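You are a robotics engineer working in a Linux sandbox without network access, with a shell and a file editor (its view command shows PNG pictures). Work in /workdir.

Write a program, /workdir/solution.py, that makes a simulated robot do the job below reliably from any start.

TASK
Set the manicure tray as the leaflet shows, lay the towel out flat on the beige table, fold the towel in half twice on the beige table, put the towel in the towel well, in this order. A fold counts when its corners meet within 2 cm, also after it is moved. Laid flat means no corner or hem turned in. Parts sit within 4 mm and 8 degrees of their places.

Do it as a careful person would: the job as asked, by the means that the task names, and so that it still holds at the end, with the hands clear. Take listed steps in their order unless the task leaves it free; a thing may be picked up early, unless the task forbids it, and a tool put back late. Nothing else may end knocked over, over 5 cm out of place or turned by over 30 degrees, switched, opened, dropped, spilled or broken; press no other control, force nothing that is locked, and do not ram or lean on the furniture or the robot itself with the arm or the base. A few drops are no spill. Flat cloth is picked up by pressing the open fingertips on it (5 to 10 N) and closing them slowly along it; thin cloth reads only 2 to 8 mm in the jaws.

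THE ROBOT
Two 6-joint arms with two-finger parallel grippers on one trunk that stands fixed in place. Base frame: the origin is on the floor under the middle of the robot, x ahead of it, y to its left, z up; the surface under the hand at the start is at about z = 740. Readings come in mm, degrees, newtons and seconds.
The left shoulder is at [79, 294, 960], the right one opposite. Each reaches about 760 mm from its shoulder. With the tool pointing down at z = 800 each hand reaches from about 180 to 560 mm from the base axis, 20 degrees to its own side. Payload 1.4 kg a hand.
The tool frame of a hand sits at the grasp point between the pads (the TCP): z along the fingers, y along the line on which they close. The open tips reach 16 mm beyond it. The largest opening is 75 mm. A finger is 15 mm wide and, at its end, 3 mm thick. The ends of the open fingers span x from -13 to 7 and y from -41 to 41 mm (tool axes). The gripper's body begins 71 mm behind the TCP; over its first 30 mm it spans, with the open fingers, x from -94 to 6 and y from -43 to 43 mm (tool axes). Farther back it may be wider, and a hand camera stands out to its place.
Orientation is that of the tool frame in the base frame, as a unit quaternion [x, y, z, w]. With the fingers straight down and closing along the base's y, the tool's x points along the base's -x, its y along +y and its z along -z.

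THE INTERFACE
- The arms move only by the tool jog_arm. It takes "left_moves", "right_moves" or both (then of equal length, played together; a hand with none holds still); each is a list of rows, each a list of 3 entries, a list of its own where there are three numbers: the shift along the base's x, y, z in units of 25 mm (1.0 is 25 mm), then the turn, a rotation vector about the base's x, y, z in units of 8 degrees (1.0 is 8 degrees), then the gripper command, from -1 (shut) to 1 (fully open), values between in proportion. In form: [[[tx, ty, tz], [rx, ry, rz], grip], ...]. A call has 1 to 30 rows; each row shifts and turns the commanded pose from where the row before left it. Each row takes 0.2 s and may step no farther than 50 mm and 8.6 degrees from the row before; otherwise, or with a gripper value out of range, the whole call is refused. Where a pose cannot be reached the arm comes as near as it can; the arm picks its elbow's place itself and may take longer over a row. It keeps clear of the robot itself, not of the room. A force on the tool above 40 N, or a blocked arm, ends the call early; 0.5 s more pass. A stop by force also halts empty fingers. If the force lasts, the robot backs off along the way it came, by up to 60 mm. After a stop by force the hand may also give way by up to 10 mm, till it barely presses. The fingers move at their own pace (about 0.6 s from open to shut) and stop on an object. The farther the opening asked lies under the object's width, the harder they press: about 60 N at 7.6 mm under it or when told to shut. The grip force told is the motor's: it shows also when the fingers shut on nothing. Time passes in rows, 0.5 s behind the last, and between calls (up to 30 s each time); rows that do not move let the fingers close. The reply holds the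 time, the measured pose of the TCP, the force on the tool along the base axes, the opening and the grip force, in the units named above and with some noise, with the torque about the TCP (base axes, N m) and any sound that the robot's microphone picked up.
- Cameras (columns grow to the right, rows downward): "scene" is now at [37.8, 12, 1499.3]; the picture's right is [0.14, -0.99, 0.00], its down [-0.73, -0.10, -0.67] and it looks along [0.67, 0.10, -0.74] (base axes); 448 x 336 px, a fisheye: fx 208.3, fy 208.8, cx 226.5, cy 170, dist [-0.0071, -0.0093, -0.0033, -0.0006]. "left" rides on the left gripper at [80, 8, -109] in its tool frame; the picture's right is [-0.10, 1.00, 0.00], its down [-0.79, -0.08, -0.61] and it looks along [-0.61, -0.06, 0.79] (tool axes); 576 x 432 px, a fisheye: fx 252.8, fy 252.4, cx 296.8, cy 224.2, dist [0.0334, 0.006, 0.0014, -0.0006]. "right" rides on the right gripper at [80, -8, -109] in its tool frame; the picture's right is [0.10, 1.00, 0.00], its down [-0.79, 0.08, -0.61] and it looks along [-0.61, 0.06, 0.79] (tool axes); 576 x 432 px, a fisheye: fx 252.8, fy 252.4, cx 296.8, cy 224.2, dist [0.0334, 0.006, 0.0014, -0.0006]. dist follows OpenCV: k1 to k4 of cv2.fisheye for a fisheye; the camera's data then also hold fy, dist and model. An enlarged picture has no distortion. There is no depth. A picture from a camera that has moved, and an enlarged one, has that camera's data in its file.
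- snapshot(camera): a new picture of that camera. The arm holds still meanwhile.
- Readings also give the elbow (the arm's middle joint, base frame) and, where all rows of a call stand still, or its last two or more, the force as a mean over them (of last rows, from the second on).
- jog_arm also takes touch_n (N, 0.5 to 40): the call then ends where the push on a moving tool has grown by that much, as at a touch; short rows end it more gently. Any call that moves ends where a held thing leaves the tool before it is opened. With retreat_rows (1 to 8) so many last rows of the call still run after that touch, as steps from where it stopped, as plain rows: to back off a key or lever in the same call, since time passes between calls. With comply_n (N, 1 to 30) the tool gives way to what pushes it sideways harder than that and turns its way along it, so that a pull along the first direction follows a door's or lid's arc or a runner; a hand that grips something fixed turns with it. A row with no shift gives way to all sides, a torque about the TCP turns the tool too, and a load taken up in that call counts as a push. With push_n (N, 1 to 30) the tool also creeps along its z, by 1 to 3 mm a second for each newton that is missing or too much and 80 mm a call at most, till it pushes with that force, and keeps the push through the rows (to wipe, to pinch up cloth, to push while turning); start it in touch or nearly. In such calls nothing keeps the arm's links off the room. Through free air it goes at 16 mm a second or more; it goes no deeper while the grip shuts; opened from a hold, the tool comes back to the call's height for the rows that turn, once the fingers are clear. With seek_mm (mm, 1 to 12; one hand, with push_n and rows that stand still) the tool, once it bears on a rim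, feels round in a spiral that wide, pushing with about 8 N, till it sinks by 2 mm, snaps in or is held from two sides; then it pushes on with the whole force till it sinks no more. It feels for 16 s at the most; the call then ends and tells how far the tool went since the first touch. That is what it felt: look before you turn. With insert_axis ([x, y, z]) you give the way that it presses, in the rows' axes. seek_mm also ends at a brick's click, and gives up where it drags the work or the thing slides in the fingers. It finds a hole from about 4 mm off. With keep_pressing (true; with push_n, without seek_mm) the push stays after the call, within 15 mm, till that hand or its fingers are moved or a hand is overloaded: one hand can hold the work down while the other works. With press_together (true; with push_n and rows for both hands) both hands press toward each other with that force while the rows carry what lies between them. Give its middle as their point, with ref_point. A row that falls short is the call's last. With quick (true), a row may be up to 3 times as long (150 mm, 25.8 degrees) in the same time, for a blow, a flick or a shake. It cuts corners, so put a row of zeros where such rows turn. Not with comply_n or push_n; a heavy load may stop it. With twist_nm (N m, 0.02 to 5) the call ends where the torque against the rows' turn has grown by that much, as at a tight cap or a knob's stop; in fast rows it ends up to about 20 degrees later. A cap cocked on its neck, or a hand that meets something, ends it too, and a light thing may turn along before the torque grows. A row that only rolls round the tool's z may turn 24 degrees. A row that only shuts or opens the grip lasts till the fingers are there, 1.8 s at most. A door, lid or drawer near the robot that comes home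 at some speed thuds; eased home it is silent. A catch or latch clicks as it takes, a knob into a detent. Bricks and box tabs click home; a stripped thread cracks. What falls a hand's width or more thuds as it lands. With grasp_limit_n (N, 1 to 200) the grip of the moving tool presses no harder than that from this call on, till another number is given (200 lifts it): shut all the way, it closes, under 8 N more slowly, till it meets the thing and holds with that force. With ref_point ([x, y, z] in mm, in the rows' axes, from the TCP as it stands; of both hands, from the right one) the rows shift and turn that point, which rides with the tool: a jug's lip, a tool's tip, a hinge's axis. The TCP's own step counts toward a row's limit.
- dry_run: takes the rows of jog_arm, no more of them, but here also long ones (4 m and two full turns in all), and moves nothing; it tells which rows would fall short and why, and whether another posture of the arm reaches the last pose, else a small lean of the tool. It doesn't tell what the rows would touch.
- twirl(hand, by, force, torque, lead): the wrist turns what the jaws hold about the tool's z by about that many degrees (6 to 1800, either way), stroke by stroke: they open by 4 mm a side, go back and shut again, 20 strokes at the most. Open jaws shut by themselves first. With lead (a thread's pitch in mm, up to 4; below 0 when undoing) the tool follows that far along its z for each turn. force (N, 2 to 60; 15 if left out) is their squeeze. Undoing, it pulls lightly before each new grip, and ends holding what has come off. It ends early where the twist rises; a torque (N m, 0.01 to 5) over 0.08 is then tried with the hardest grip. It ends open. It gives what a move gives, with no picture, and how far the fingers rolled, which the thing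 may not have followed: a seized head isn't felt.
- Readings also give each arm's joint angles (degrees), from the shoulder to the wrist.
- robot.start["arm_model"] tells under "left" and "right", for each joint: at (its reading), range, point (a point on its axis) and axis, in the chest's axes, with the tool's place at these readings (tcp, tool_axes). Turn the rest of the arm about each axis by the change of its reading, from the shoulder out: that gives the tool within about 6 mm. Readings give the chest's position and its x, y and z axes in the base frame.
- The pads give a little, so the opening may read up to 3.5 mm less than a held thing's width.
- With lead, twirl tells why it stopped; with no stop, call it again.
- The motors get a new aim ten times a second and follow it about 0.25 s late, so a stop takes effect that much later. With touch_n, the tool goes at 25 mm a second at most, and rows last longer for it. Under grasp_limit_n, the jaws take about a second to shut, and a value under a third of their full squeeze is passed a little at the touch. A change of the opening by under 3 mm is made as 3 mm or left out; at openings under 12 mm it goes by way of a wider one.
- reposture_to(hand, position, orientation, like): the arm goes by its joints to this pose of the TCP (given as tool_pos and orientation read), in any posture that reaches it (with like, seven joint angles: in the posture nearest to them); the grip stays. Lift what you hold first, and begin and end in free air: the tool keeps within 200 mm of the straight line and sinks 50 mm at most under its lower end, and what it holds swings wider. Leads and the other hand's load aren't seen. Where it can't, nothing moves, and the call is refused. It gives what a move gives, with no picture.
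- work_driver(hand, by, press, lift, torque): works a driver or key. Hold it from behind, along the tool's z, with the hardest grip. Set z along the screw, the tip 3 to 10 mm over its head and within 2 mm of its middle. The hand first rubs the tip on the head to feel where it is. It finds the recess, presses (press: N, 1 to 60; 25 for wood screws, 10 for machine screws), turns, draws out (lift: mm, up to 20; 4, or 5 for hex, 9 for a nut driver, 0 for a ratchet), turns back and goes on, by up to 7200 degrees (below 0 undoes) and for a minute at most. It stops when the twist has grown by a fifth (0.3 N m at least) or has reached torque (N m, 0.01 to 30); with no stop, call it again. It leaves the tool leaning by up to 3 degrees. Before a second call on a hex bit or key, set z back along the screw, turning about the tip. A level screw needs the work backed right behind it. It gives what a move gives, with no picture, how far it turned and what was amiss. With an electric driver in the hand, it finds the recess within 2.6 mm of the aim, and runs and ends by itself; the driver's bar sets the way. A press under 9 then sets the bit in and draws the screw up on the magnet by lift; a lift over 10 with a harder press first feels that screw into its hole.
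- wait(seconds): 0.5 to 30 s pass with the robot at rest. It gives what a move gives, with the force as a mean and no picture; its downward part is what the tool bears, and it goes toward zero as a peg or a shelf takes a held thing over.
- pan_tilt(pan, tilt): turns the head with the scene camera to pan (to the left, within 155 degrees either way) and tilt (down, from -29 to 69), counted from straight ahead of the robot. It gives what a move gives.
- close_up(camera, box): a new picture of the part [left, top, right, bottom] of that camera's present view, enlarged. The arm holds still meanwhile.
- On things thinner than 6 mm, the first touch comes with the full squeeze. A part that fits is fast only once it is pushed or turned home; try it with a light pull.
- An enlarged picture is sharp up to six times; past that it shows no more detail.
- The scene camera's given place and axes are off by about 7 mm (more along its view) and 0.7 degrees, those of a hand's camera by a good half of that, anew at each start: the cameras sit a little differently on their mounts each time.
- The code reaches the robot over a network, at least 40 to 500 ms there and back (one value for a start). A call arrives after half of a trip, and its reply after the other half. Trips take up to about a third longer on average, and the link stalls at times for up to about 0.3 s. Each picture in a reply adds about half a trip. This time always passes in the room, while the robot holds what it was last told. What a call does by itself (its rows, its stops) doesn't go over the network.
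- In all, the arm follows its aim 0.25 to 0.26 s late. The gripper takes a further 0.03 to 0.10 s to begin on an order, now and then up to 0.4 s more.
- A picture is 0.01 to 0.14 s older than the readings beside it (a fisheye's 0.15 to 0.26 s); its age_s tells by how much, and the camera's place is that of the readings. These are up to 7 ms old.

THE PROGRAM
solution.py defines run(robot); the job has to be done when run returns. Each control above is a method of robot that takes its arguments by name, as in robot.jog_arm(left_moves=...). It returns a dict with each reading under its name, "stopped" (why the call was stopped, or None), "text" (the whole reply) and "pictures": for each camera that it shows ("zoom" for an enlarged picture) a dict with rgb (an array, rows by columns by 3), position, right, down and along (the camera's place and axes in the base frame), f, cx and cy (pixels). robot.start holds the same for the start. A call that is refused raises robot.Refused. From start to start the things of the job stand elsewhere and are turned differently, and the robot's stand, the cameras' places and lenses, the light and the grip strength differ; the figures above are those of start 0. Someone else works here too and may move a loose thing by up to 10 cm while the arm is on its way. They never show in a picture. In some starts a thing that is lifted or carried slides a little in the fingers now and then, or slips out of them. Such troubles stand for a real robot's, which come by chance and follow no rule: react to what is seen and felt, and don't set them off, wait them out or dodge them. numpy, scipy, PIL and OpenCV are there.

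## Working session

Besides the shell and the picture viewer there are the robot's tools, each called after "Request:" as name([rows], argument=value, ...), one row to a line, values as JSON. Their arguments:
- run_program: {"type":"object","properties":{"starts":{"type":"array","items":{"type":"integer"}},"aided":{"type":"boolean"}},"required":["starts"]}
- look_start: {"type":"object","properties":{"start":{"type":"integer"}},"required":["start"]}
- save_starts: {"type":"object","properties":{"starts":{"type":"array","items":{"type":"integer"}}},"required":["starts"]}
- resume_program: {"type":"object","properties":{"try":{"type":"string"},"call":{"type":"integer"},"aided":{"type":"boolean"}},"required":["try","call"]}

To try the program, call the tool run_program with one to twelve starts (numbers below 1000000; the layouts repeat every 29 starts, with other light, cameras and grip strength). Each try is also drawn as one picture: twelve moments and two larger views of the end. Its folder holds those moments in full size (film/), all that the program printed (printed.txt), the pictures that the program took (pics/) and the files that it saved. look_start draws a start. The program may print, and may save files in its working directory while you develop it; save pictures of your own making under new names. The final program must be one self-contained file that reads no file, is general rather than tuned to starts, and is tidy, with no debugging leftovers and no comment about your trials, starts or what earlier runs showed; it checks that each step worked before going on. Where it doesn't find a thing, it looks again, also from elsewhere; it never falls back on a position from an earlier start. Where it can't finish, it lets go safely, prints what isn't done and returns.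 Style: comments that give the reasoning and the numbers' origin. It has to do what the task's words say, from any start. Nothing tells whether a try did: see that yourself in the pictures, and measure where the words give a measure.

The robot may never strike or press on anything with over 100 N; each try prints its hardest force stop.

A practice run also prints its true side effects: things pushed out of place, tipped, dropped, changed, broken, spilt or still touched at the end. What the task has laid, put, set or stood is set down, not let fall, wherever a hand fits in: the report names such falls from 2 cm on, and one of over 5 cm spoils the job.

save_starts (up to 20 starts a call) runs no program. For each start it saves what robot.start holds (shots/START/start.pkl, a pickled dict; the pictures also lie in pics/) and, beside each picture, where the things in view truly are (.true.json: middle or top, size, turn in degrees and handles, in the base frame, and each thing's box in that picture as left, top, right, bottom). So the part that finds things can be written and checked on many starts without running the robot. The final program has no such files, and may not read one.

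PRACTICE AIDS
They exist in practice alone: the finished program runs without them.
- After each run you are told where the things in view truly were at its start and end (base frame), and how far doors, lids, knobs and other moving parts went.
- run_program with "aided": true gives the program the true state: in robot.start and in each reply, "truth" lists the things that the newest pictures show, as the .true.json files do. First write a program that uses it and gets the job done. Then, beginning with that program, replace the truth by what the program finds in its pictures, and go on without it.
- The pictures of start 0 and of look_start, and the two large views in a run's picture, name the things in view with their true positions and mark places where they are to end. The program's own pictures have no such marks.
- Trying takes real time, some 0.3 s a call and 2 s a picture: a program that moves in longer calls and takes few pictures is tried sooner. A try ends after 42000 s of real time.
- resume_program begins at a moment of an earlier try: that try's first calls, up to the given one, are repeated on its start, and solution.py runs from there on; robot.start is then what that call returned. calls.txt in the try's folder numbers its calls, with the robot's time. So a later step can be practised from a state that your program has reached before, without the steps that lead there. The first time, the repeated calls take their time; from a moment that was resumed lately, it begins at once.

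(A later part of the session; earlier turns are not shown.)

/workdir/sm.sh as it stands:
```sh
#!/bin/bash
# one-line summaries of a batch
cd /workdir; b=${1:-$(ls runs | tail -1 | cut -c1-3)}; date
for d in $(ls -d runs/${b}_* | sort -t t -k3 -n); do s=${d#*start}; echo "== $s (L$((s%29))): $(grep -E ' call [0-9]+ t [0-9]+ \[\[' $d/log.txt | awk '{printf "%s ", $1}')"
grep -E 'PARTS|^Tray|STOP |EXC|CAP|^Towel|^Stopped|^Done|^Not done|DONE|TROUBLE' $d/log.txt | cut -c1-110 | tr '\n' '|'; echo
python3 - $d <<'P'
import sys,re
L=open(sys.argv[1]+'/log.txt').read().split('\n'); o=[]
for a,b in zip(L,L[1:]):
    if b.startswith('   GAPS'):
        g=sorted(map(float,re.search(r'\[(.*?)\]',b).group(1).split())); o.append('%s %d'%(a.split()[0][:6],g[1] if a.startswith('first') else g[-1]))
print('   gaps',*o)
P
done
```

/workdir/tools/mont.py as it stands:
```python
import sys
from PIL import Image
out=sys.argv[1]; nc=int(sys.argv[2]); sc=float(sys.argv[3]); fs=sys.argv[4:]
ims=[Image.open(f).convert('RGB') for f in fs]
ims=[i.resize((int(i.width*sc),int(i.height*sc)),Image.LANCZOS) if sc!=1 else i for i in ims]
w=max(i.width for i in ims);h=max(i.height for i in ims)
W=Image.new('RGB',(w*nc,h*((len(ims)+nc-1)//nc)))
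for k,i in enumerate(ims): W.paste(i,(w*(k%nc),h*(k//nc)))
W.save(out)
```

Request:
run_program(starts=[2,9,10,18,20,22,23,27,28,16], aided=true)

```text
start 2: the program ran to its end; ended at 468 s after 197 calls; force stops 0; side effects: none; picture: runs/083_start2/film.png
truly, at the start (base frame, mm): manicure tray middle [395.0, -58.0, 752.0], turned -5.0 degrees; hand lotion bottle middle [490.0, -350.0, 797.0], turned 58.0 degrees; cleanser bottle middle [382.0, -529.0, 782.0], turned 90.0 degrees; shine block middle [285.0, -410.0, 790.0], turned -176.0 degrees; salon file middle [466.0, -303.0, 805.0], turned -89.0 degrees; soaking cup middle [197.0, -516.0, 761.0], turned 81.0 degrees; cuticle cream jar middle [536.0, -460.0, 762.0], turned -140.0 degrees; dappen pot middle [444.0, -489.0, 758.0], turned -60.0 degrees; cuticle pusher middle [319.0, -385.0, 806.0], turned -89.0 degrees; towel middle [360.0, 171.0, 764.0], its own corners [[473.0, 206.0, 745.0], [372.0, 177.0, 743.0], [197.0, 188.0, 755.0], [425.0, 215.0, 757.0]], 28% lying open; beige table top [577.0, -490.0, 740.0], turned -90.0 degrees; towel well top [390.0, -120.0, 746.0], turned -5.0 degrees; manicure board middle [354.0, -344.0, 754.0], turned -89.0 degrees
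truly, at the end (base frame, mm): manicure tray middle [398.0, -90.0, 752.0], turned -3.0 degrees; hand lotion bottle middle [490.0, -350.0, 797.0], turned 58.0 degrees; cleanser bottle middle [382.0, -529.0, 782.0], turned 90.0 degrees; shine block middle [285.0, -410.0, 790.0], turned -176.0 degrees; salon file middle [466.0, -303.0, 805.0], turned -89.0 degrees; soaking cup middle [197.0, -516.0, 761.0], turned 81.0 degrees; cuticle cream jar middle [536.0, -460.0, 762.0], turned -140.0 degrees; dappen pot middle [444.0, -489.0, 758.0], turned -60.0 degrees; cuticle pusher middle [319.0, -385.0, 806.0], turned -89.0 degrees; towel middle [392.0, -146.0, 759.0], its own corners [[466.0, -207.0, 756.0], [477.0, -201.0, 770.0], [472.0, -190.0, 787.0], [470.0, -201.0, 749.0]], 26% lying open; towel well top [394.0, -152.0, 746.0], turned -3.0 degrees

start 9: the program ran to its end; ended at 447 s after 206 calls; force stops 0; side effects: none; picture: runs/083_start9/film.png
truly, at the start (base frame, mm): manicure tray middle [417.0, -14.0, 752.0], turned -173.0 degrees; hand lotion bottle middle [395.0, -294.0, 797.0], turned 99.0 degrees; cleanser bottle middle [347.0, -363.0, 790.0], turned -162.0 degrees; shine block middle [520.0, -284.0, 790.0], turned 177.0 degrees; salon file middle [595.0, -286.0, 805.0], turned -90.0 degrees; soaking cup middle [456.0, -415.0, 765.0], turned 100.0 degrees; cuticle cream jar middle [285.0, -341.0, 762.0], turned 178.0 degrees; dappen pot middle [636.0, -136.0, 758.0], turned -130.0 degrees; cuticle pusher middle [447.0, -365.0, 806.0], turned -90.0 degrees; towel middle [457.0, 222.0, 764.0], its own corners [[539.0, 299.0, 744.0], [466.0, 230.0, 743.0], [315.0, 148.0, 749.0], [477.0, 308.0, 747.0]], 26% lying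 open; beige table top [677.0, -440.0, 740.0], turned -90.0 degrees; towel well top [409.0, 47.0, 746.0], turned -173.0 degrees; manicure board middle [482.0, -325.0, 754.0], turned -90.0 degrees
truly, at the end (base frame, mm): manicure tray middle [423.0, -44.0, 752.0], turned -172.0 degrees; hand lotion bottle middle [395.0, -294.0, 797.0], turned 99.0 degrees; cleanser bottle middle [347.0, -363.0, 790.0], turned -162.0 degrees; shine block middle [520.0, -284.0, 790.0], turned 177.0 degrees; salon file middle [595.0, -286.0, 805.0], turned -90.0 degrees; soaking cup middle [456.0, -415.0, 765.0], turned 100.0 degrees; cuticle cream jar middle [285.0, -341.0, 762.0], turned 178.0 degrees; dappen pot middle [636.0, -136.0, 758.0], turned -130.0 degrees; cuticle pusher middle [447.0, -365.0, 806.0], turned -90.0 degrees; towel middle [414.0, 18.0, 759.0], its own corners [[498.0, -34.0, 755.0], [508.0, -20.0, 755.0], [497.0, -22.0, 773.0], [498.0, -22.0, 749.0]], 26% lying open; beige table top [677.0, -440.0, 740.0], turned -90.0 degrees; towel well top [415.0, 17.0, 746.0], turned -172.0 degrees

start 10: the program ran to its end; ended at 406 s after 192 calls; force stops 0; side effects: none; picture: runs/083_start10/film.png
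truly, at the start (base frame, mm): manicure tray middle [421.0, -88.0, 752.0], turned -79.0 degrees; hand lotion bottle middle [588.0, -526.0, 789.0], turned -62.0 degrees; cleanser bottle middle [578.0, -263.0, 755.0], turned -74.0 degrees; shine block middle [342.0, -317.0, 790.0], turned -7.0 degrees; salon file middle [496.0, -290.0, 805.0], turned -83.0 degrees; soaking cup middle [285.0, -442.0, 766.0], turned 34.0 degrees; cuticle cream jar middle [556.0, -364.0, 767.0], turned -107.0 degrees; dappen pot middle [487.0, -487.0, 758.0], turned 48.0 degrees; cuticle pusher middle [358.0, -386.0, 806.0], turned -83.0 degrees; towel middle [487.0, 195.0, 761.0], its own corners [[583.0, 252.0, 746.0], [495.0, 203.0, 742.0], [325.0, 166.0, 751.0], [539.0, 282.0, 748.0]], 32% lying open; beige table top [627.0, -490.0, 740.0], turned -90.0 degrees; towel well top [360.0, -100.0, 746.0], turned -79.0 degrees; manicure board middle [388.0, -342.0, 754.0], turned -83.0 degrees
truly, at the end (base frame, mm): manicure tray middle [423.0, -115.0, 752.0], turned -74.0 degrees; hand lotion bottle middle [588.0, -526.0, 789.0], turned -62.0 degrees; cleanser bottle middle [578.0, -263.0, 755.0], turned -74.0 degrees; shine block middle [342.0, -317.0, 790.0], turned -7.0 degrees; salon file middle [496.0, -290.0, 805.0], turned -83.0 degrees; soaking cup middle [285.0, -442.0, 766.0], turned 34.0 degrees; cuticle cream jar middle [556.0, -364.0, 767.0], turned -107.0 degrees; dappen pot middle [487.0, -487.0, 758.0], turned 48.0 degrees; cuticle pusher middle [358.0, -386.0, 806.0], turned -83.0 degrees; towel middle [363.0, -120.0, 758.0], its own corners [[324.0, -213.0, 754.0], [320.0, -215.0, 762.0], [335.0, -211.0, 768.0], [331.0, -211.0, 749.0]], 28% lying open; beige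 table top [627.0, -490.0, 740.0], turned -90.0 degrees; towel well top [364.0, -132.0, 746.0], turned -74.0 degrees

start 18: the program ran to its end; ended at 477 s after 209 calls; force stops 1, the hardest at 49 N; side effects: none; picture: runs/083_start18/film.png
truly, at the start (base frame, mm): manicure tray middle [425.0, -77.0, 752.0], turned -103.0 degrees; hand lotion bottle middle [530.0, -460.0, 789.0], turned -111.0 degrees; cleanser bottle middle [460.0, -417.0, 790.0], turned 121.0 degrees; shine block middle [532.0, -572.0, 782.0], turned 28.0 degrees; salon file middle [523.0, -315.0, 805.0], turned -90.0 degrees; soaking cup middle [311.0, -520.0, 761.0], turned 170.0 degrees; cuticle cream jar middle [288.0, -353.0, 770.0], turned 35.0 degrees; dappen pot middle [369.0, -349.0, 766.0], turned 149.0 degrees; cuticle pusher middle [375.0, -395.0, 806.0], turned -90.0 degrees; towel middle [462.0, 127.0, 763.0], its own corners [[563.0, 184.0, 745.0], [471.0, 140.0, 743.0], [302.0, 109.0, 747.0], [510.0, 202.0, 755.0]], 26% lying open; beige table top [627.0, -490.0, 740.0], turned -90.0 degrees; towel well top [364.0, -63.0, 746.0], turned -103.0 degrees; manicure board middle [410.0, -355.0, 754.0], turned -90.0 degrees
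truly, at the end (base frame, mm): manicure tray middle [431.0, -107.0, 752.0], turned -99.0 degrees; hand lotion bottle middle [530.0, -460.0, 789.0], turned -111.0 degrees; cleanser bottle middle [460.0, -417.0, 790.0], turned 121.0 degrees; shine block middle [532.0, -572.0, 782.0], turned 28.0 degrees; salon file middle [523.0, -315.0, 805.0], turned -90.0 degrees; soaking cup middle [311.0, -520.0, 761.0], turned 170.0 degrees; cuticle cream jar middle [288.0, -353.0, 770.0], turned 35.0 degrees; dappen pot middle [369.0, -349.0, 766.0], turned 149.0 degrees; cuticle pusher middle [375.0, -395.0, 806.0], turned -90.0 degrees; towel middle [371.0, -96.0, 760.0], its own corners [[299.0, -159.0, 767.0], [298.0, -159.0, 778.0], [301.0, -156.0, 784.0], [310.0, -165.0, 749.0]], 25% lying open; beige table top [627.0, -490.0, 740.0], turned -90.0 degrees; towel well top [370.0, -97.0, 746.0], turned -99.0 degrees

start 20: the program ran to its end; ended at 330 s after 163 calls; force stops 0; side effects: none; picture: runs/083_start20/film.png
truly, at the start (base frame, mm): manicure tray middle [403.0, -81.0, 752.0], turned -90.0 degrees; hand lotion bottle middle [260.0, -513.0, 789.0], turned -160.0 degrees; cleanser bottle middle [472.0, -444.0, 782.0], turned 25.0 degrees; shine block middle [578.0, -254.0, 752.0], turned -91.0 degrees; salon file middle [480.0, -262.0, 805.0], turned -93.0 degrees; soaking cup middle [233.0, -302.0, 769.0], turned 103.0 degrees; cuticle cream jar middle [334.0, -239.0, 770.0], turned 161.0 degrees; dappen pot middle [407.0, -491.0, 758.0], turned 145.0 degrees; cuticle pusher middle [328.0, -334.0, 806.0], turned -93.0 degrees; towel middle [388.0, 264.0, 763.0], its own corners [[501.0, 276.0, 743.0], [397.0, 267.0,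 742.0], [236.0, 285.0, 750.0], [458.0, 327.0, 747.0]], 31% lying open; beige table top [577.0, -440.0, 740.0], turned -90.0 degrees; towel well top [341.0, -80.0, 746.0], turned -90.0 degrees; manicure board middle [365.0, -296.0, 754.0], turned -93.0 degrees
truly, at the end (base frame, mm): manicure tray middle [403.0, -81.0, 752.0], turned -90.0 degrees; hand lotion bottle middle [260.0, -513.0, 789.0], turned -160.0 degrees; cleanser bottle middle [472.0, -444.0, 782.0], turned 25.0 degrees; shine block middle [578.0, -254.0, 752.0], turned -91.0 degrees; salon file middle [480.0, -262.0, 805.0], turned -93.0 degrees; soaking cup middle [233.0, -302.0, 769.0], turned 103.0 degrees; cuticle cream jar middle [334.0, -239.0, 770.0], turned 161.0 degrees; dappen pot middle [407.0, -491.0, 758.0], turned 145.0 degrees; cuticle pusher middle [328.0, -334.0, 806.0], turned -93.0 degrees; towel middle [353.0, -82.0, 759.0], its own corners [[409.0, -166.0, 767.0], [405.0, -169.0, 754.0], [398.0, -168.0, 749.0], [393.0, -162.0, 779.0]], 26% lying open; beige table top [577.0, -440.0, 740.0], turned -90.0 degrees; towel well top [341.0, -80.0, 746.0], turned -90.0 degrees

start 22: the program ran to its end; ended at 424 s after 197 calls; force stops 0; side effects: none; picture: runs/083_start22/film.png
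truly, at the start (base frame, mm): manicure tray middle [429.0, 1.0, 752.0], turned -78.0 degrees; hand lotion bottle middle [345.0, -239.0, 797.0], turned 155.0 degrees; cleanser bottle middle [467.0, -278.0, 790.0], turned 128.0 degrees; shine block middle [521.0, -263.0, 790.0], turned -128.0 degrees; salon file middle [523.0, -215.0, 805.0], turned -90.0 degrees; soaking cup middle [466.0, -390.0, 761.0], turned -24.0 degrees; cuticle cream jar middle [368.0, -500.0, 762.0], turned -49.0 degrees; dappen pot middle [353.0, -432.0, 758.0], turned 95.0 degrees; cuticle pusher middle [375.0, -295.0, 806.0], turned -90.0 degrees; towel middle [407.0, 314.0, 763.0], its own corners [[507.0, 364.0, 745.0], [414.0, 324.0, 743.0], [244.0, 303.0, 753.0], [460.0, 383.0, 750.0]], 26% lying open; beige table top [627.0, -390.0, 740.0], turned -90.0 degrees; towel well top [369.0, -12.0, 746.0], turned -78.0 degrees; manicure board middle [410.0, -255.0, 754.0], turned -90.0 degrees
truly, at the end (base frame, mm): manicure tray middle [432.0, -21.0, 752.0], turned -73.0 degrees; hand lotion bottle middle [345.0, -239.0, 797.0], turned 155.0 degrees; cleanser bottle middle [467.0, -278.0, 790.0], turned 128.0 degrees; shine block middle [521.0, -263.0, 790.0], turned -128.0 degrees; salon file middle [523.0, -215.0, 805.0], turned -90.0 degrees; soaking cup middle [466.0, -390.0, 761.0], turned -24.0 degrees; cuticle cream jar middle [368.0, -500.0, 762.0], turned -49.0 degrees; dappen pot middle [353.0, -432.0, 758.0], turned 95.0 degrees; cuticle pusher middle [375.0, -295.0, 806.0], turned -90.0 degrees; towel middle [379.0, -35.0, 759.0], its own corners [[453.0, -103.0, 758.0], [458.0, -93.0, 753.0], [450.0, -100.0, 749.0], [444.0, -102.0, 776.0]], 26% lying open; beige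 table top [627.0, -390.0, 740.0], turned -90.0 degrees; towel well top [373.0, -39.0, 746.0], turned -73.0 degrees

start 23: the program ran to its end; ended at 475 s after 212 calls; force stops 0; side effects: none; picture: runs/083_start23/film.png
truly, at the start (base frame, mm): manicure tray middle [447.0, -110.0, 752.0], turned 94.0 degrees; hand lotion bottle middle [472.0, -544.0, 789.0], turned 45.0 degrees; cleanser bottle middle [474.0, -248.0, 767.0], turned 3.0 degrees; shine block middle [595.0, -433.0, 782.0], turned 70.0 degrees; salon file middle [523.0, -316.0, 805.0], turned -90.0 degrees; soaking cup middle [398.0, -305.0, 769.0], turned -140.0 degrees; cuticle cream jar middle [321.0, -356.0, 770.0], turned -57.0 degrees; dappen pot middle [405.0, -472.0, 758.0], turned -9.0 degrees; cuticle pusher middle [375.0, -395.0, 806.0], turned -90.0 degrees; towel middle [467.0, 146.0, 762.0], its own corners [[543.0, 227.0, 744.0], [473.0, 155.0, 743.0], [320.0, 69.0, 748.0], [493.0, 229.0, 750.0]], 30% lying open; beige table top [627.0, -490.0, 740.0], turned -90.0 degrees; towel well top [509.0, -106.0, 746.0], turned 94.0 degrees; manicure board middle [410.0, -355.0, 754.0], turned -90.0 degrees
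truly, at the end (base frame, mm): manicure tray middle [447.0, -111.0, 752.0], turned 94.0 degrees; hand lotion bottle middle [472.0, -544.0, 789.0], turned 45.0 degrees; cleanser bottle middle [474.0, -248.0, 767.0], turned 3.0 degrees; shine block middle [595.0, -433.0, 782.0], turned 70.0 degrees; salon file middle [522.0, -316.0, 805.0], turned -90.0 degrees; soaking cup middle [398.0, -305.0, 769.0], turned -140.0 degrees; cuticle cream jar middle [321.0, -356.0, 770.0], turned -57.0 degrees; dappen pot middle [405.0, -472.0, 758.0], turned -9.0 degrees; cuticle pusher middle [375.0, -395.0, 806.0], turned -90.0 degrees; towel middle [468.0, 114.0, 750.0], its own corners [[577.0, 134.0, 743.0], [583.0, 234.0, 743.0], [281.0, 97.0, 743.0], [490.0, 192.0, 743.0]], 49% lying open; beige table top [627.0, -490.0, 740.0], turned -90.0 degrees; towel well top [509.0, -106.0, 746.0], turned 94.0 degrees

start 27: the program ran to its end; ended at 310 s after 190 calls; force stops 0; side effects: none; picture: runs/083_start27/film.png
truly, at the start (base frame, mm): manicure tray middle [474.0, 87.0, 752.0], turned 167.0 degrees; hand lotion bottle middle [510.0, -317.0, 789.0], turned -122.0 degrees; cleanser bottle middle [662.0, -239.0, 773.0], turned 134.0 degrees; shine block middle [542.0, -227.0, 790.0], turned -79.0 degrees; salon file middle [573.0, -165.0, 805.0], turned -90.0 degrees; soaking cup middle [495.0, -163.0, 769.0], turned 79.0 degrees; cuticle cream jar middle [469.0, -470.0, 762.0], turned -138.0 degrees; dappen pot middle [322.0, -364.0, 758.0], turned -81.0 degrees; cuticle pusher middle [425.0, -245.0, 806.0], turned -90.0 degrees; towel middle [535.0, 285.0, 766.0], its own corners [[618.0, 357.0, 744.0], [541.0, 293.0, 743.0], [395.0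, 209.0, 754.0], [563.0, 351.0, 743.0]], 26% lying open; beige table top [677.0, -340.0, 740.0], turned -90.0 degrees; towel well top [488.0, 148.0, 746.0], turned 167.0 degrees; manicure board middle [460.0, -205.0, 754.0], turned -90.0 degrees
truly, at the end (base frame, mm): manicure tray middle [470.0, 66.0, 752.0], turned 167.0 degrees; hand lotion bottle middle [510.0, -317.0, 789.0], turned -122.0 degrees; cleanser bottle middle [662.0, -239.0, 773.0], turned 134.0 degrees; shine block middle [542.0, -227.0, 790.0], turned -79.0 degrees; salon file middle [573.0, -165.0, 805.0], turned -90.0 degrees; soaking cup middle [495.0, -163.0, 769.0], turned 79.0 degrees; cuticle cream jar middle [469.0, -470.0, 762.0], turned -138.0 degrees; dappen pot middle [322.0, -364.0, 758.0], turned -81.0 degrees; cuticle pusher middle [425.0, -245.0, 806.0], turned -90.0 degrees; towel middle [399.0, 387.0, 746.0], its own corners [[319.0, 510.0, 743.0], [321.0, 255.0, 748.0], [322.0, 271.0, 750.0], [325.0, 521.0, 748.0]], 53% lying open; beige table top [677.0, -340.0, 740.0], turned -90.0 degrees; towel well top [484.0, 126.0, 746.0], turned 167.0 degrees

start 28: the program ran to its end; ended at 405 s after 187 calls; force stops 0; side effects: none; picture: runs/083_start28/film.png
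truly, at the start (base frame, mm): manicure tray middle [366.0, -61.0, 752.0], turned -75.0 degrees; hand lotion bottle middle [495.0, -481.0, 789.0], turned 80.0 degrees; cleanser bottle middle [542.0, -304.0, 782.0], turned -180.0 degrees; shine block middle [533.0, -418.0, 782.0], turned 84.0 degrees; salon file middle [471.0, -257.0, 805.0], turned -90.0 degrees; soaking cup middle [450.0, -409.0, 761.0], turned 78.0 degrees; cuticle cream jar middle [221.0, -294.0, 770.0], turned -29.0 degrees; dappen pot middle [296.0, -450.0, 758.0], turned -134.0 degrees; cuticle pusher middle [324.0, -339.0, 806.0], turned -90.0 degrees; towel middle [373.0, 169.0, 765.0], its own corners [[430.0, 266.0, 743.0], [367.0, 179.0, 743.0], [246.0, 63.0, 752.0], [378.0, 249.0, 757.0]], 27% lying open; beige table top [577.0, -440.0, 740.0], turned -90.0 degrees; towel well top [306.0, -77.0, 746.0], turned -75.0 degrees; manicure board middle [359.0, -298.0, 754.0], turned -90.0 degrees
truly, at the end (base frame, mm): manicure tray middle [368.0, -67.0, 752.0], turned -74.0 degrees; hand lotion bottle middle [495.0, -481.0, 789.0], turned 80.0 degrees; cleanser bottle middle [542.0, -304.0, 782.0], turned -180.0 degrees; shine block middle [533.0, -418.0, 782.0], turned 84.0 degrees; salon file middle [471.0, -257.0, 805.0], turned -90.0 degrees; soaking cup middle [450.0, -409.0, 761.0], turned 78.0 degrees; cuticle cream jar middle [221.0, -294.0, 770.0], turned -29.0 degrees; dappen pot middle [296.0, -450.0, 758.0], turned -134.0 degrees; cuticle pusher middle [324.0, -339.0, 806.0], turned -90.0 degrees; towel middle [311.0, -80.0, 758.0], its own corners [[279.0, -169.0, 755.0], [266.0, -172.0, 764.0], [282.0, -168.0, 769.0], [289.0, -174.0, 749.0]], 28% lying open; towel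 well top [308.0, -84.0, 746.0], turned -74.0 degrees

start 16: the program ran to its end; ended at 377 s after 177 calls; force stops 0; side effects: none; picture: runs/083_start16/film.png
truly, at the start (base frame, mm): manicure tray middle [414.0, -6.0, 752.0], turned -79.0 degrees; hand lotion bottle middle [270.0, -291.0, 797.0], turned 104.0 degrees; cleanser bottle middle [592.0, -247.0, 755.0], turned -90.0 degrees; shine block middle [439.0, -470.0, 782.0], turned 2.0 degrees; salon file middle [512.0, -210.0, 805.0], turned -90.0 degrees; soaking cup middle [504.0, -409.0, 761.0], turned 66.0 degrees; cuticle cream jar middle [289.0, -209.0, 770.0], turned -90.0 degrees; dappen pot middle [585.0, -328.0, 758.0], turned -136.0 degrees; cuticle pusher middle [365.0, -291.0, 806.0], turned -90.0 degrees; towel middle [384.0, 307.0, 763.0], its own corners [[495.0, 340.0, 745.0], [401.0, 313.0, 743.0], [221.0, 313.0, 751.0], [448.0, 366.0, 752.0]], 28% lying open; beige table top [627.0, -390.0, 740.0], turned -90.0 degrees; towel well top [353.0, -18.0, 746.0], turned -79.0 degrees; manicure board middle [400.0, -251.0, 754.0], turned -90.0 degrees
truly, at the end (base frame, mm): manicure tray middle [415.0, -13.0, 752.0], turned -77.0 degrees; hand lotion bottle middle [270.0, -291.0, 797.0], turned 104.0 degrees; cleanser bottle middle [592.0, -247.0, 755.0], turned -90.0 degrees; shine block middle [439.0, -470.0, 782.0], turned 2.0 degrees; salon file middle [512.0, -210.0, 805.0], turned -90.0 degrees; soaking cup middle [504.0, -409.0, 761.0], turned 66.0 degrees; cuticle cream jar middle [289.0, -209.0, 770.0], turned -90.0 degrees; dappen pot middle [585.0, -328.0, 758.0], turned -136.0 degrees; cuticle pusher middle [365.0, -291.0, 806.0],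 turned -90.0 degrees; towel middle [355.0, -24.0, 759.0], its own corners [[322.0, -114.0, 757.0], [316.0, -116.0, 775.0], [329.0, -108.0, 786.0], [325.0, -115.0, 749.0]], 27% lying open; beige table top [627.0, -390.0, 740.0], turned -90.0 degrees; towel well top [355.0, -27.0, 746.0], turned -77.0 degrees
```

```bash
cd /workdir && ./sm.sh; grep -E "setdown|DROPPED|STOP|judge" runs/083_*/log.txt | sed 's/runs.083_//; s/log.txt//' | tr -s ' ' | cut -c1-230
```

```text
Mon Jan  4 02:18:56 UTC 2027
== 2 (L2): None turn_over lay_flat first_fold second_fold put_in_well 
DONE|
   gaps first_ 15 second 13 put_in 18
== 9 (L9): None turn_over lay_flat first_fold second_fold put_in_well 
DONE|
   gaps first_ 20 second 17 put_in 17
== 10 (L10): None turn_over lay_flat first_fold second_fold put_in_well 
DONE|
   gaps first_ 10 second 15 put_in 16
== 16 (L16): None turn_over lay_flat first_fold second_fold put_in_well 
DONE|
   gaps first_ 8 second 17 put_in 15
== 18 (L18): None turn_over lay_flat first_fold second_fold put_in_well 
  STOP the arm stopped: stopped in row 20 (left hand): the force on the tool passed its limit at 49 N (the rea|DONE|
   gaps first_ 14 second 11 put_in 13
== 20 (L20): None turn_over lay_flat first_fold second_fold put_in_well 
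DONE|
   gaps first_ 14 second 13 put_in 16
== 22 (L22): None turn_over lay_flat first_fold second_fold put_in_well 
DONE|
   gaps first_ 14 second 11 put_in 17
== 23 (L23): None turn_over lay_flat first_fold second_fold put_in_well draw_out draw_corner 
TROUBLE cap|
   gaps first_ 23 second 16 put_in 17
== 27 (L27): None shift lay_flat smooth first_fold second_fold second_fold second_fold 
Towel: the left hand cannot get at the cloth|Towel: the left hand cannot get at the cloth|Towel: the left hand cannot get at the cloth|TROUBLE cap|
   gaps first_ 16 second 266 second 266 second 266
== 28 (L28): None turn_over lay_flat first_fold second_fold put_in_well 
DONE|
   gaps first_ 11 second 19 put_in 23
start10/: judge fold 1 -3.4 aim 11.0 True
start10/: setdown 0.0 0.12 [41. 41. 41. 41. 41. 41. 41. 41. 41. 41. 41. 41. 41. 41. 41. 41. 41. 41. 41. 41. 41. 41. 41. 40. 40. 39.] [40. 40.]
start10/: judge fold 2 15.9 aim 11.0 True
start10/: setdown 0.0 0.12 [11. 8. 6. 2. -7. -7. -7. -7. -7. -7. -7. -7. -7. -7. -7. -7. -7. -7. -7. -7. -7. -7. -7. -7. -7.] [43. 45.]
start10/: setdown 0.1 0.25 [12. 11. 11. 10. 9. 9. 9. 9. 9. 9. 9. 9. 8. 8. 8. 8. 8. 8. 9. 9. 8. 7. 6. 4.] [43. 44.]
start10/: judge fold 2 14.5 aim 11.0 True
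start16/: judge fold 1 -4.3 aim 11.0 True
start16/: setdown 0.0 0.12 [41. 41. 41. 41. 41. 41. 41. 41. 41. 41. 41. 41. 41. 41. 41. 41. 41. 41. 41. 41. 41. 41. 41. 40. 40. 39.] [40. 40.]
start16/: judge fold 2 18.4 aim 11.0 False
start16/: setdown 0.0 0.12 [20. 20. 19. 19. 19. 19. 19. 19. 19. 18. 18. 18. 18. 18. 17. 17. 17. 17. 17. 17. 17. 16. 15. 14.] [41. 39.]
start16/: judge fold 2 15.7 aim 11.0 True
start18/: judge fold 1 -1.1 aim 11.0 True
start18/: setdown 0.0 0.12 [41. 41. 42. 42. 42. 42. 42. 42. 42. 42. 42. 42. 42. 42. 42. 42. 42. 42. 42. 42. 42. 42. 42. 42. 41. 41. 38.] [30. 24.]
start18/: judge fold 2 11.9 aim 11.0 True
start18/: STOP the arm stopped: stopped in row 20 (left hand): the force on the tool passed its limit at 49 N (the readings are from after the stop); the commanded p [('left', [-8.0, 14.0, 62.0, -92.0, -6.0, -78.0], {'wall': (22, 
start18/: setdown 0.0 0.12 [14. 14. 14. 14. 14. 14. 14. 14. 13. 13. 13. 13. 12. 12. 12. 12. 11. 11. 12. 11. 11. 10. 9. 7.] [47. 47.]
start18/: judge fold 2 9.9 aim 11.0 True
start2/: judge fold 1 0.1 aim 11.0 True
start2/: setdown 0.0 0.12 [38. 38. 39. 39. 39. 39. 39. 39. 39. 39. 39. 39. 39. 39. 39. 39. 39. 39. 39. 39. 39. 39. 38. 38. 37. 37.] [11. 5.]
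start2/: judge fold 2 14.2 aim 11.0 True
start2/: setdown 0.0 0.12 [16. 16. 16. 15. 15. 15. 15. 15. 14. 14. 14. 13. 13. 13. 12. 12. 12. 12. 12. 12. 11. 10. 9.] [14. 1.]
start2/: setdown 0.1 0.25 [18. 18. 19. 20. 20. 20. 19. 19. 19. 19. 19. 19. 19. 19. 18. 18. 18. 19. 19. 18. 18. 17. 16.] [10. 8.]
start2/: judge fold 2 17.5 aim 11.0 True
start20/: judge fold 1 -4.3 aim 11.0 True
start20/: setdown 0.0 0.12 [33. 33. 33. 33. 33. 33. 33. 33. 33. 33. 33. 33. 33. 33. 33. 33. 33. 33. 33. 33. 34. 33. 33. 33. 32. 31.] [40. 11.]
start20/: judge fold 2 16.2 aim 11.0 True
start20/: setdown 0.0 0.12 [10. 10. 10. 10. 10. 10. 10. 10. 9. 9. 9. 8. 8. 8. 8. 7. 7. 7. 8. 7. 7. 5. 4. 1.] [25. 20.]
start20/: judge fold 2 9.6 aim 11.0 True
start22/: judge fold 1 -0.0 aim 11.0 True
start22/: setdown 0.0 0.12 [41. 41. 42. 42. 42. 42. 42. 42. 42. 42. 42. 42. 42. 42. 42. 42. 42. 42. 42. 42. 42. 42. 41. 41. 40. 40.] [40. 40.]
start22/: judge fold 2 13.1 aim 11.0 True
start22/: setdown 0.0 0.12 [ 8. 8. 8. 7. 7. 7. 7. 7. 6. 6. 5. 5. 5. 4. 4. 3. 3. 3. 4. 3. 2. 0. -3. -7.] [18. 10.]
start22/: setdown 0.1 0.25 [10. 11. 13. 14. 15. 15. 15. 15. 15. 15. 15. 15. 15. 15. 15. 14. 14. 15. 15. 15. 15. 14. 13. 12.] [25. 13.]
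start22/: judge fold 2 14.0 aim 11.0 True
start23/: judge fold 1 8.5 aim 11.0 False
start23/: setdown 0.0 0.12 [28. 28. 28. 28. 28. 28. 28. 28. 28. 28. 28. 28. 28. 28. 28. 28. 28. 28. 28. 28. 29. 28. 28. 28. 27. 26.] [39. 2.]
start23/: setdown 0.1 0.25 [28. 29. 30. 30. 30. 31. 31. 31. 31. 31. 31. 31. 31. 31. 31. 31. 31. 31. 31. 32. 32. 32. 32. 31. 31. 30.] [40. 8.]
start23/: judge fold 2 10.9 aim 6.8 True
start23/: setdown 0.0 0.12 [ 5. 2. -2. -7. -7. -7. -7. -7. -7. -7. -7. -7. -7. -7. -7. -7. -7. -7. -7. -7. -7. -7. -7. -7.] [-4. -8.]
start23/: setdown 0.1 0.25 [ 6. 6. 6. 5. 5. 5. 5. 5. 4. 4. 4. 3. 3. 3. 2. 2. 2. 2. 3. 2. 2. 1. -0. -3.] [-5. -6.]
start23/: setdown 0.25 0.4 [ 9. 11. 13. 15. 15. 15. 15. 14. 14. 14. 14. 14. 14. 13. 13. 13. 13. 13. 13. 13. 13. 12. 12.] [-9. -2.]
start23/: setdown -0.1 0.04 [ 2. -7. -7. -7. -7. -7. -7. -7. -7. -7. -7. -7. -7. -7. -7. -7. -7. -7. -7. -7. -7. -7. -7. -7.] [-2. -5.]
start23/: DROPPED
start23/: judge fold 2 14.0 aim 6.8 True
start27/: judge fold 1 4.6 aim 11.0 True
start27/: judge fold 1 4.5 aim 11.0 True
start27/: judge fold 1 4.5 aim 11.0 True
start28/: judge fold 1 -2.5 aim 11.0 True
start28/: setdown 0.0 0.12 [40. 41. 41. 41. 41. 41. 41. 41. 41. 41. 41. 41. 41. 41. 41. 41. 41. 41. 41. 41. 41. 41. 41. 40. 40. 39.] [21. 14.]
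start28/: judge fold 2 16.0 aim 11.0 True
start28/: setdown 0.0 0.12 [11. 10. 10. 9. 9. 9. 9. 9. 8. 8. 7. 7. 7. 6. 6. 5. 5. 5. 5. 5. 4. 3. 1. -2.] [30. 30.]
start28/: setdown 0.1 0.25 [12. 13. 15. 16. 17. 17. 17. 17. 16. 16. 16. 16. 16. 16. 16. 16. 16. 16. 16. 16. 16. 15. 14. 13.] [27. 26.]
start28/: judge fold 2 15.5 aim 11.0 True
start9/: judge fold 1 2.6 aim 11.0 True
start9/: setdown 0.0 0.12 [41. 41. 41. 41. 41. 41. 41. 41. 41. 41. 41. 41. 41. 41. 41. 41. 41. 41. 41. 41. 41. 41. 40. 40. 39. 39.] [8. 1.]
start9/: setdown 0.1 0.25 [41. 41. 41. 41. 41. 41. 41. 41. 41. 41. 41. 41. 41. 41. 41. 41. 41. 41. 41. 41. 41. 41. 41. 40. 40. 39.] [28. 27.]
start9/: judge fold 2 13.1 aim 11.0 True
start9/: setdown 0.0 0.12 [16. 16. 16. 16. 16. 16. 16. 16. 16. 16. 16. 16. 15. 15. 15. 15. 15. 15. 15. 15. 14. 13. 12. 11.] [41. 39.]
start9/: judge fold 2 14.8 aim 11.0 True
```

```bash
cd /workdir && grep -v setdown runs/083_start23/log.txt | cut -c1-200 | tail -22; cat runs/083_start27/log.txt | cut -c1-200; ls runs/083_start23 runs/083_start23/pics | tail -50 | tr '\n' ' '; python tools/mont.py v/m.png 4 1 runs/083_start23/t0[4-7].png runs/083_start27/t0[3-6].png
```

```text
 pinch right [308.   52.7] L 1 op 54.0 cost 8 yaw 77 tilt 10 -> 4.1
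  let ['r miss [3, -2, -3] slant 0 yaw -1', 'l miss [2, -1, -1] slant 0 yaw -1'] [[366, 27], [348, 257]] [[347, 261, 772], [362, 13, 773], [319, 25, 743], [310, 283, 743]]
first_fold call 124 t 265 [[315, 261, 753], [328, 12, 748], [317, 25, 743], [310, 283, 743]] open 0.53 top 765.0 sides [249  17 258  24] area 457 rect [174. 278.]
   GAPS [250. 236.  23.  17. 272. 258.] [[2, 236], [11, -13], [0, 0], [-3, 258]] [753 748 743 743]
  judge fold 1 8.5 aim 11.0 False
 pinch left [381.2 245. ] L 2 op 58.0 cost 0 yaw 1 tilt 0 -> 7.8
  let ['l miss [0, -2, 1] slant 1 yaw 0'] [[386, 68]] [[318, 42, 787], [328, 18, 748], [317, 31, 743], [349, 107, 766]]
second_fold call 142 t 306 [[315, 35, 756], [323, 24, 746], [315, 38, 743], [319, 33, 763]] open 0.27 top 779.0 sides [16 16 21  8] area 241 rect [182. 140.]
   GAPS [14.  3.  4. 16. 10.  6.] [[0, -3], [7, -14], [0, 0], [4, -5]] [756 746 743 763]
  judge fold 2 10.9 aim 6.8 True
 pinch left [372.5  80.3] L 4.7 op 73.0 cost 50 yaw -88 tilt 38 -> 12.8
  let ['l miss [-1, 8, -4] slant 7 yaw -4'] [[517, -132]] [[551, -145, 814], [557, -157, 795], [552, -140, 782], [540, -127, 838]]
  DROPPED
put_in_well call 163 t 353 [[557, -191, 760], [571, -187, 751], [554, -192, 749], [557, -188, 766]] open 0.26 top 786.0 sides [16 17 17  6] area 233 rect [143. 176.]
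   GAPS [14.  3.  3. 17. 13.  5.] [[3, 2], [15, 9], [0, 0], [2, 4]] [760 751 749 766]
  judge fold 2 14.0 aim 6.8 True
 pinch left [586.2 -48.4] L 0 op 46.0 cost 85 yaw -53 tilt 38 -> 1.4
 pinch left [565.3 -46.6] L 0 op 53.0 cost 107 yaw -63 tilt 38 -> 4.4
draw_out call 191 t 419 [[394, 196, 744], [553, 144, 743], [586, 69, 748], [383, 167, 748]] open 0.36 top 774.0 sides [167  81 225  30] area 303 rect [287. 162.]
 pinch left [561.3  70.7] L 0 op 46.0 cost 13 yaw -147 tilt 10 -> 6.6
draw_corner call 212 t 473 [[572, 127, 743], [579, 227, 743], [275, 94, 743], [485, 187, 743]] open 0.49 top 779.0 sides [100 331 229 104] area 416 rect [331. 182.]
TROUBLE cap
site [270. 280.] -10 fold -1 [290. 256.] 0 250.0 582.0
None call 68 t 93 [[611, 367, 745], [535, 301, 743], [387, 194, 754], [554, 359, 743]] open 0.29 top 814.0 sides [100 182 234  57] area 263 rect [293. 132.]
 pinch left [532.4 325.5] L 2 op 58.0 cost 0 yaw 52 tilt 0 -> 4.2
shift call 84 t 124 [[610, 360, 765], [539, 297, 743], [307, 311, 744], [405, 547, 743]] open 0.66 top 782.0 sides [ 96 232 255 278] area 565 rect [285. 259.]
 pinch left [436.4 513.8] L 1 op 54.0 cost 24 yaw 70 tilt 38 -> 4.2
 pinch right [351.8 310.8] L 1 op 54.0 cost 34 yaw 69 tilt 49 -> 6.5
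  let ['r miss [2, 2, 5] slant 1 yaw 0', 'l miss [1, -4, -3] slant 1 yaw -0'] [[250, 300], [291, 527]] [[573, 498, 745], [539, 247, 743], [249, 291, 778], [286, 545, 774]]
lay_flat call 121 t 202 [[572, 498, 745], [538, 246, 743], [226, 298, 702], [244, 550, 741]] open 0.98 top 748.0 sides [254 319 255 332] area 859 rect [338. 274.]
 pinch left [521.9 385.1] L 1.5 op 54.0 cost 0 yaw -97 tilt 0 -> 4.6
smooth call 137 t 228 [[642, 485, 746], [605, 243, 743], [270, 289, 743], [310, 541, 743]] open 1.0 top 752.0 sides [245 338 254 336] area 860 rect [343. 258.]
 pinch left [349.7 519.8] L 1 op 54.0 cost 19 yaw 80 tilt 38 -> 3.8
 pinch right [314.1 298.7] L 1 op 54.0 cost 24 yaw 80 tilt 44 -> 3.8
  let ['r miss [5, -1, -2] slant 9 yaw -6', 'l miss [2, -4, -3] slant 1 yaw -0'] [[352, 282], [350, 511]] [[311, 515, 744], [317, 259, 750], [352, 273, 774], [346, 526, 773]]
first_fold call 178 t 307 [[309, 514, 743], [316, 259, 748], [317, 275, 750], [315, 525, 748]] open 0.53 top 759.0 sides [255  16 250  13] area 458 rect [174. 280.]
   GAPS [255. 239.  13.  16. 266. 250.] [[0, 0], [-2, -255], [-1, -239], [6, 11]] [743 748 750 748]
  judge fold 1 4.6 aim 11.0 True
Towel: the left hand cannot get at the cloth
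second_fold call 182 t 307 [[309, 514, 743], [316, 259, 748], [317, 275, 750], [315, 525, 748]] open 0.53 top 759.0 sides [255  16 250  13] area 458 rect [174. 280.]
   GAPS [255. 239.  13.  16. 266. 250.] [[0, 0], [-2, -255], [-1, -239], [6, 11]] [743 748 750 748]
  judge fold 1 4.5 aim 11.0 True
Towel: the left hand cannot get at the cloth
second_fold call 186 t 307 [[309, 514, 743], [316, 259, 748], [317, 275, 750], [315, 525, 748]] open 0.53 top 759.0 sides [255  16 250  13] area 458 rect [174. 280.]
   GAPS [255. 239.  13.  16. 266. 250.] [[0, 0], [-2, -255], [-1, -239], [6, 11]] [743 748 750 748]
  judge fold 1 4.5 aim 11.0 True
Towel: the left hand cannot get at the cloth
second_fold call 190 t 307 [[309, 514, 743], [316, 259, 748], [317, 275, 750], [315, 525, 748]] open 0.53 top 759.0 sides [255  16 250  13] area 458 rect [174. 280.]
   GAPS [255. 239.  13.  16. 266. 250.] [[0, 0], [-2, -255], [-1, -239], [6, 11]] [743 748 750 748]
TROUBLE cap
145_zoom.json 145_zoom.png 146_scene.json 146_scene.png 147_zoom.json 147_zoom.png 150_scene.json 150_scene.png 158_scene.json 158_scene.png 163_scene.json 163_scene.png 164_zoom.json 164_zoom.png 165_scene.json 165_scene.png 166_zoom.json 166_zoom.png 169_scene.json 169_scene.png 180_scene.json 180_scene.png 185_scene.json 185_scene.png 186_zoom.json 186_zoom.png 187_scene.json 187_scene.png 188_zoom.json 188_zoom.png 191_scene.json 191_scene.png 215_scene.json 215_scene.png 216_zoom.json 216_zoom.png 217_scene.json 217_scene.png 218_zoom.json 218_zoom.png 222_scene.json 222_scene.png 237_scene.json 237_scene.png 238_zoom.json 238_zoom.png 239_scene.json 239_scene.png 240_zoom.json 240_zoom.png 
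```

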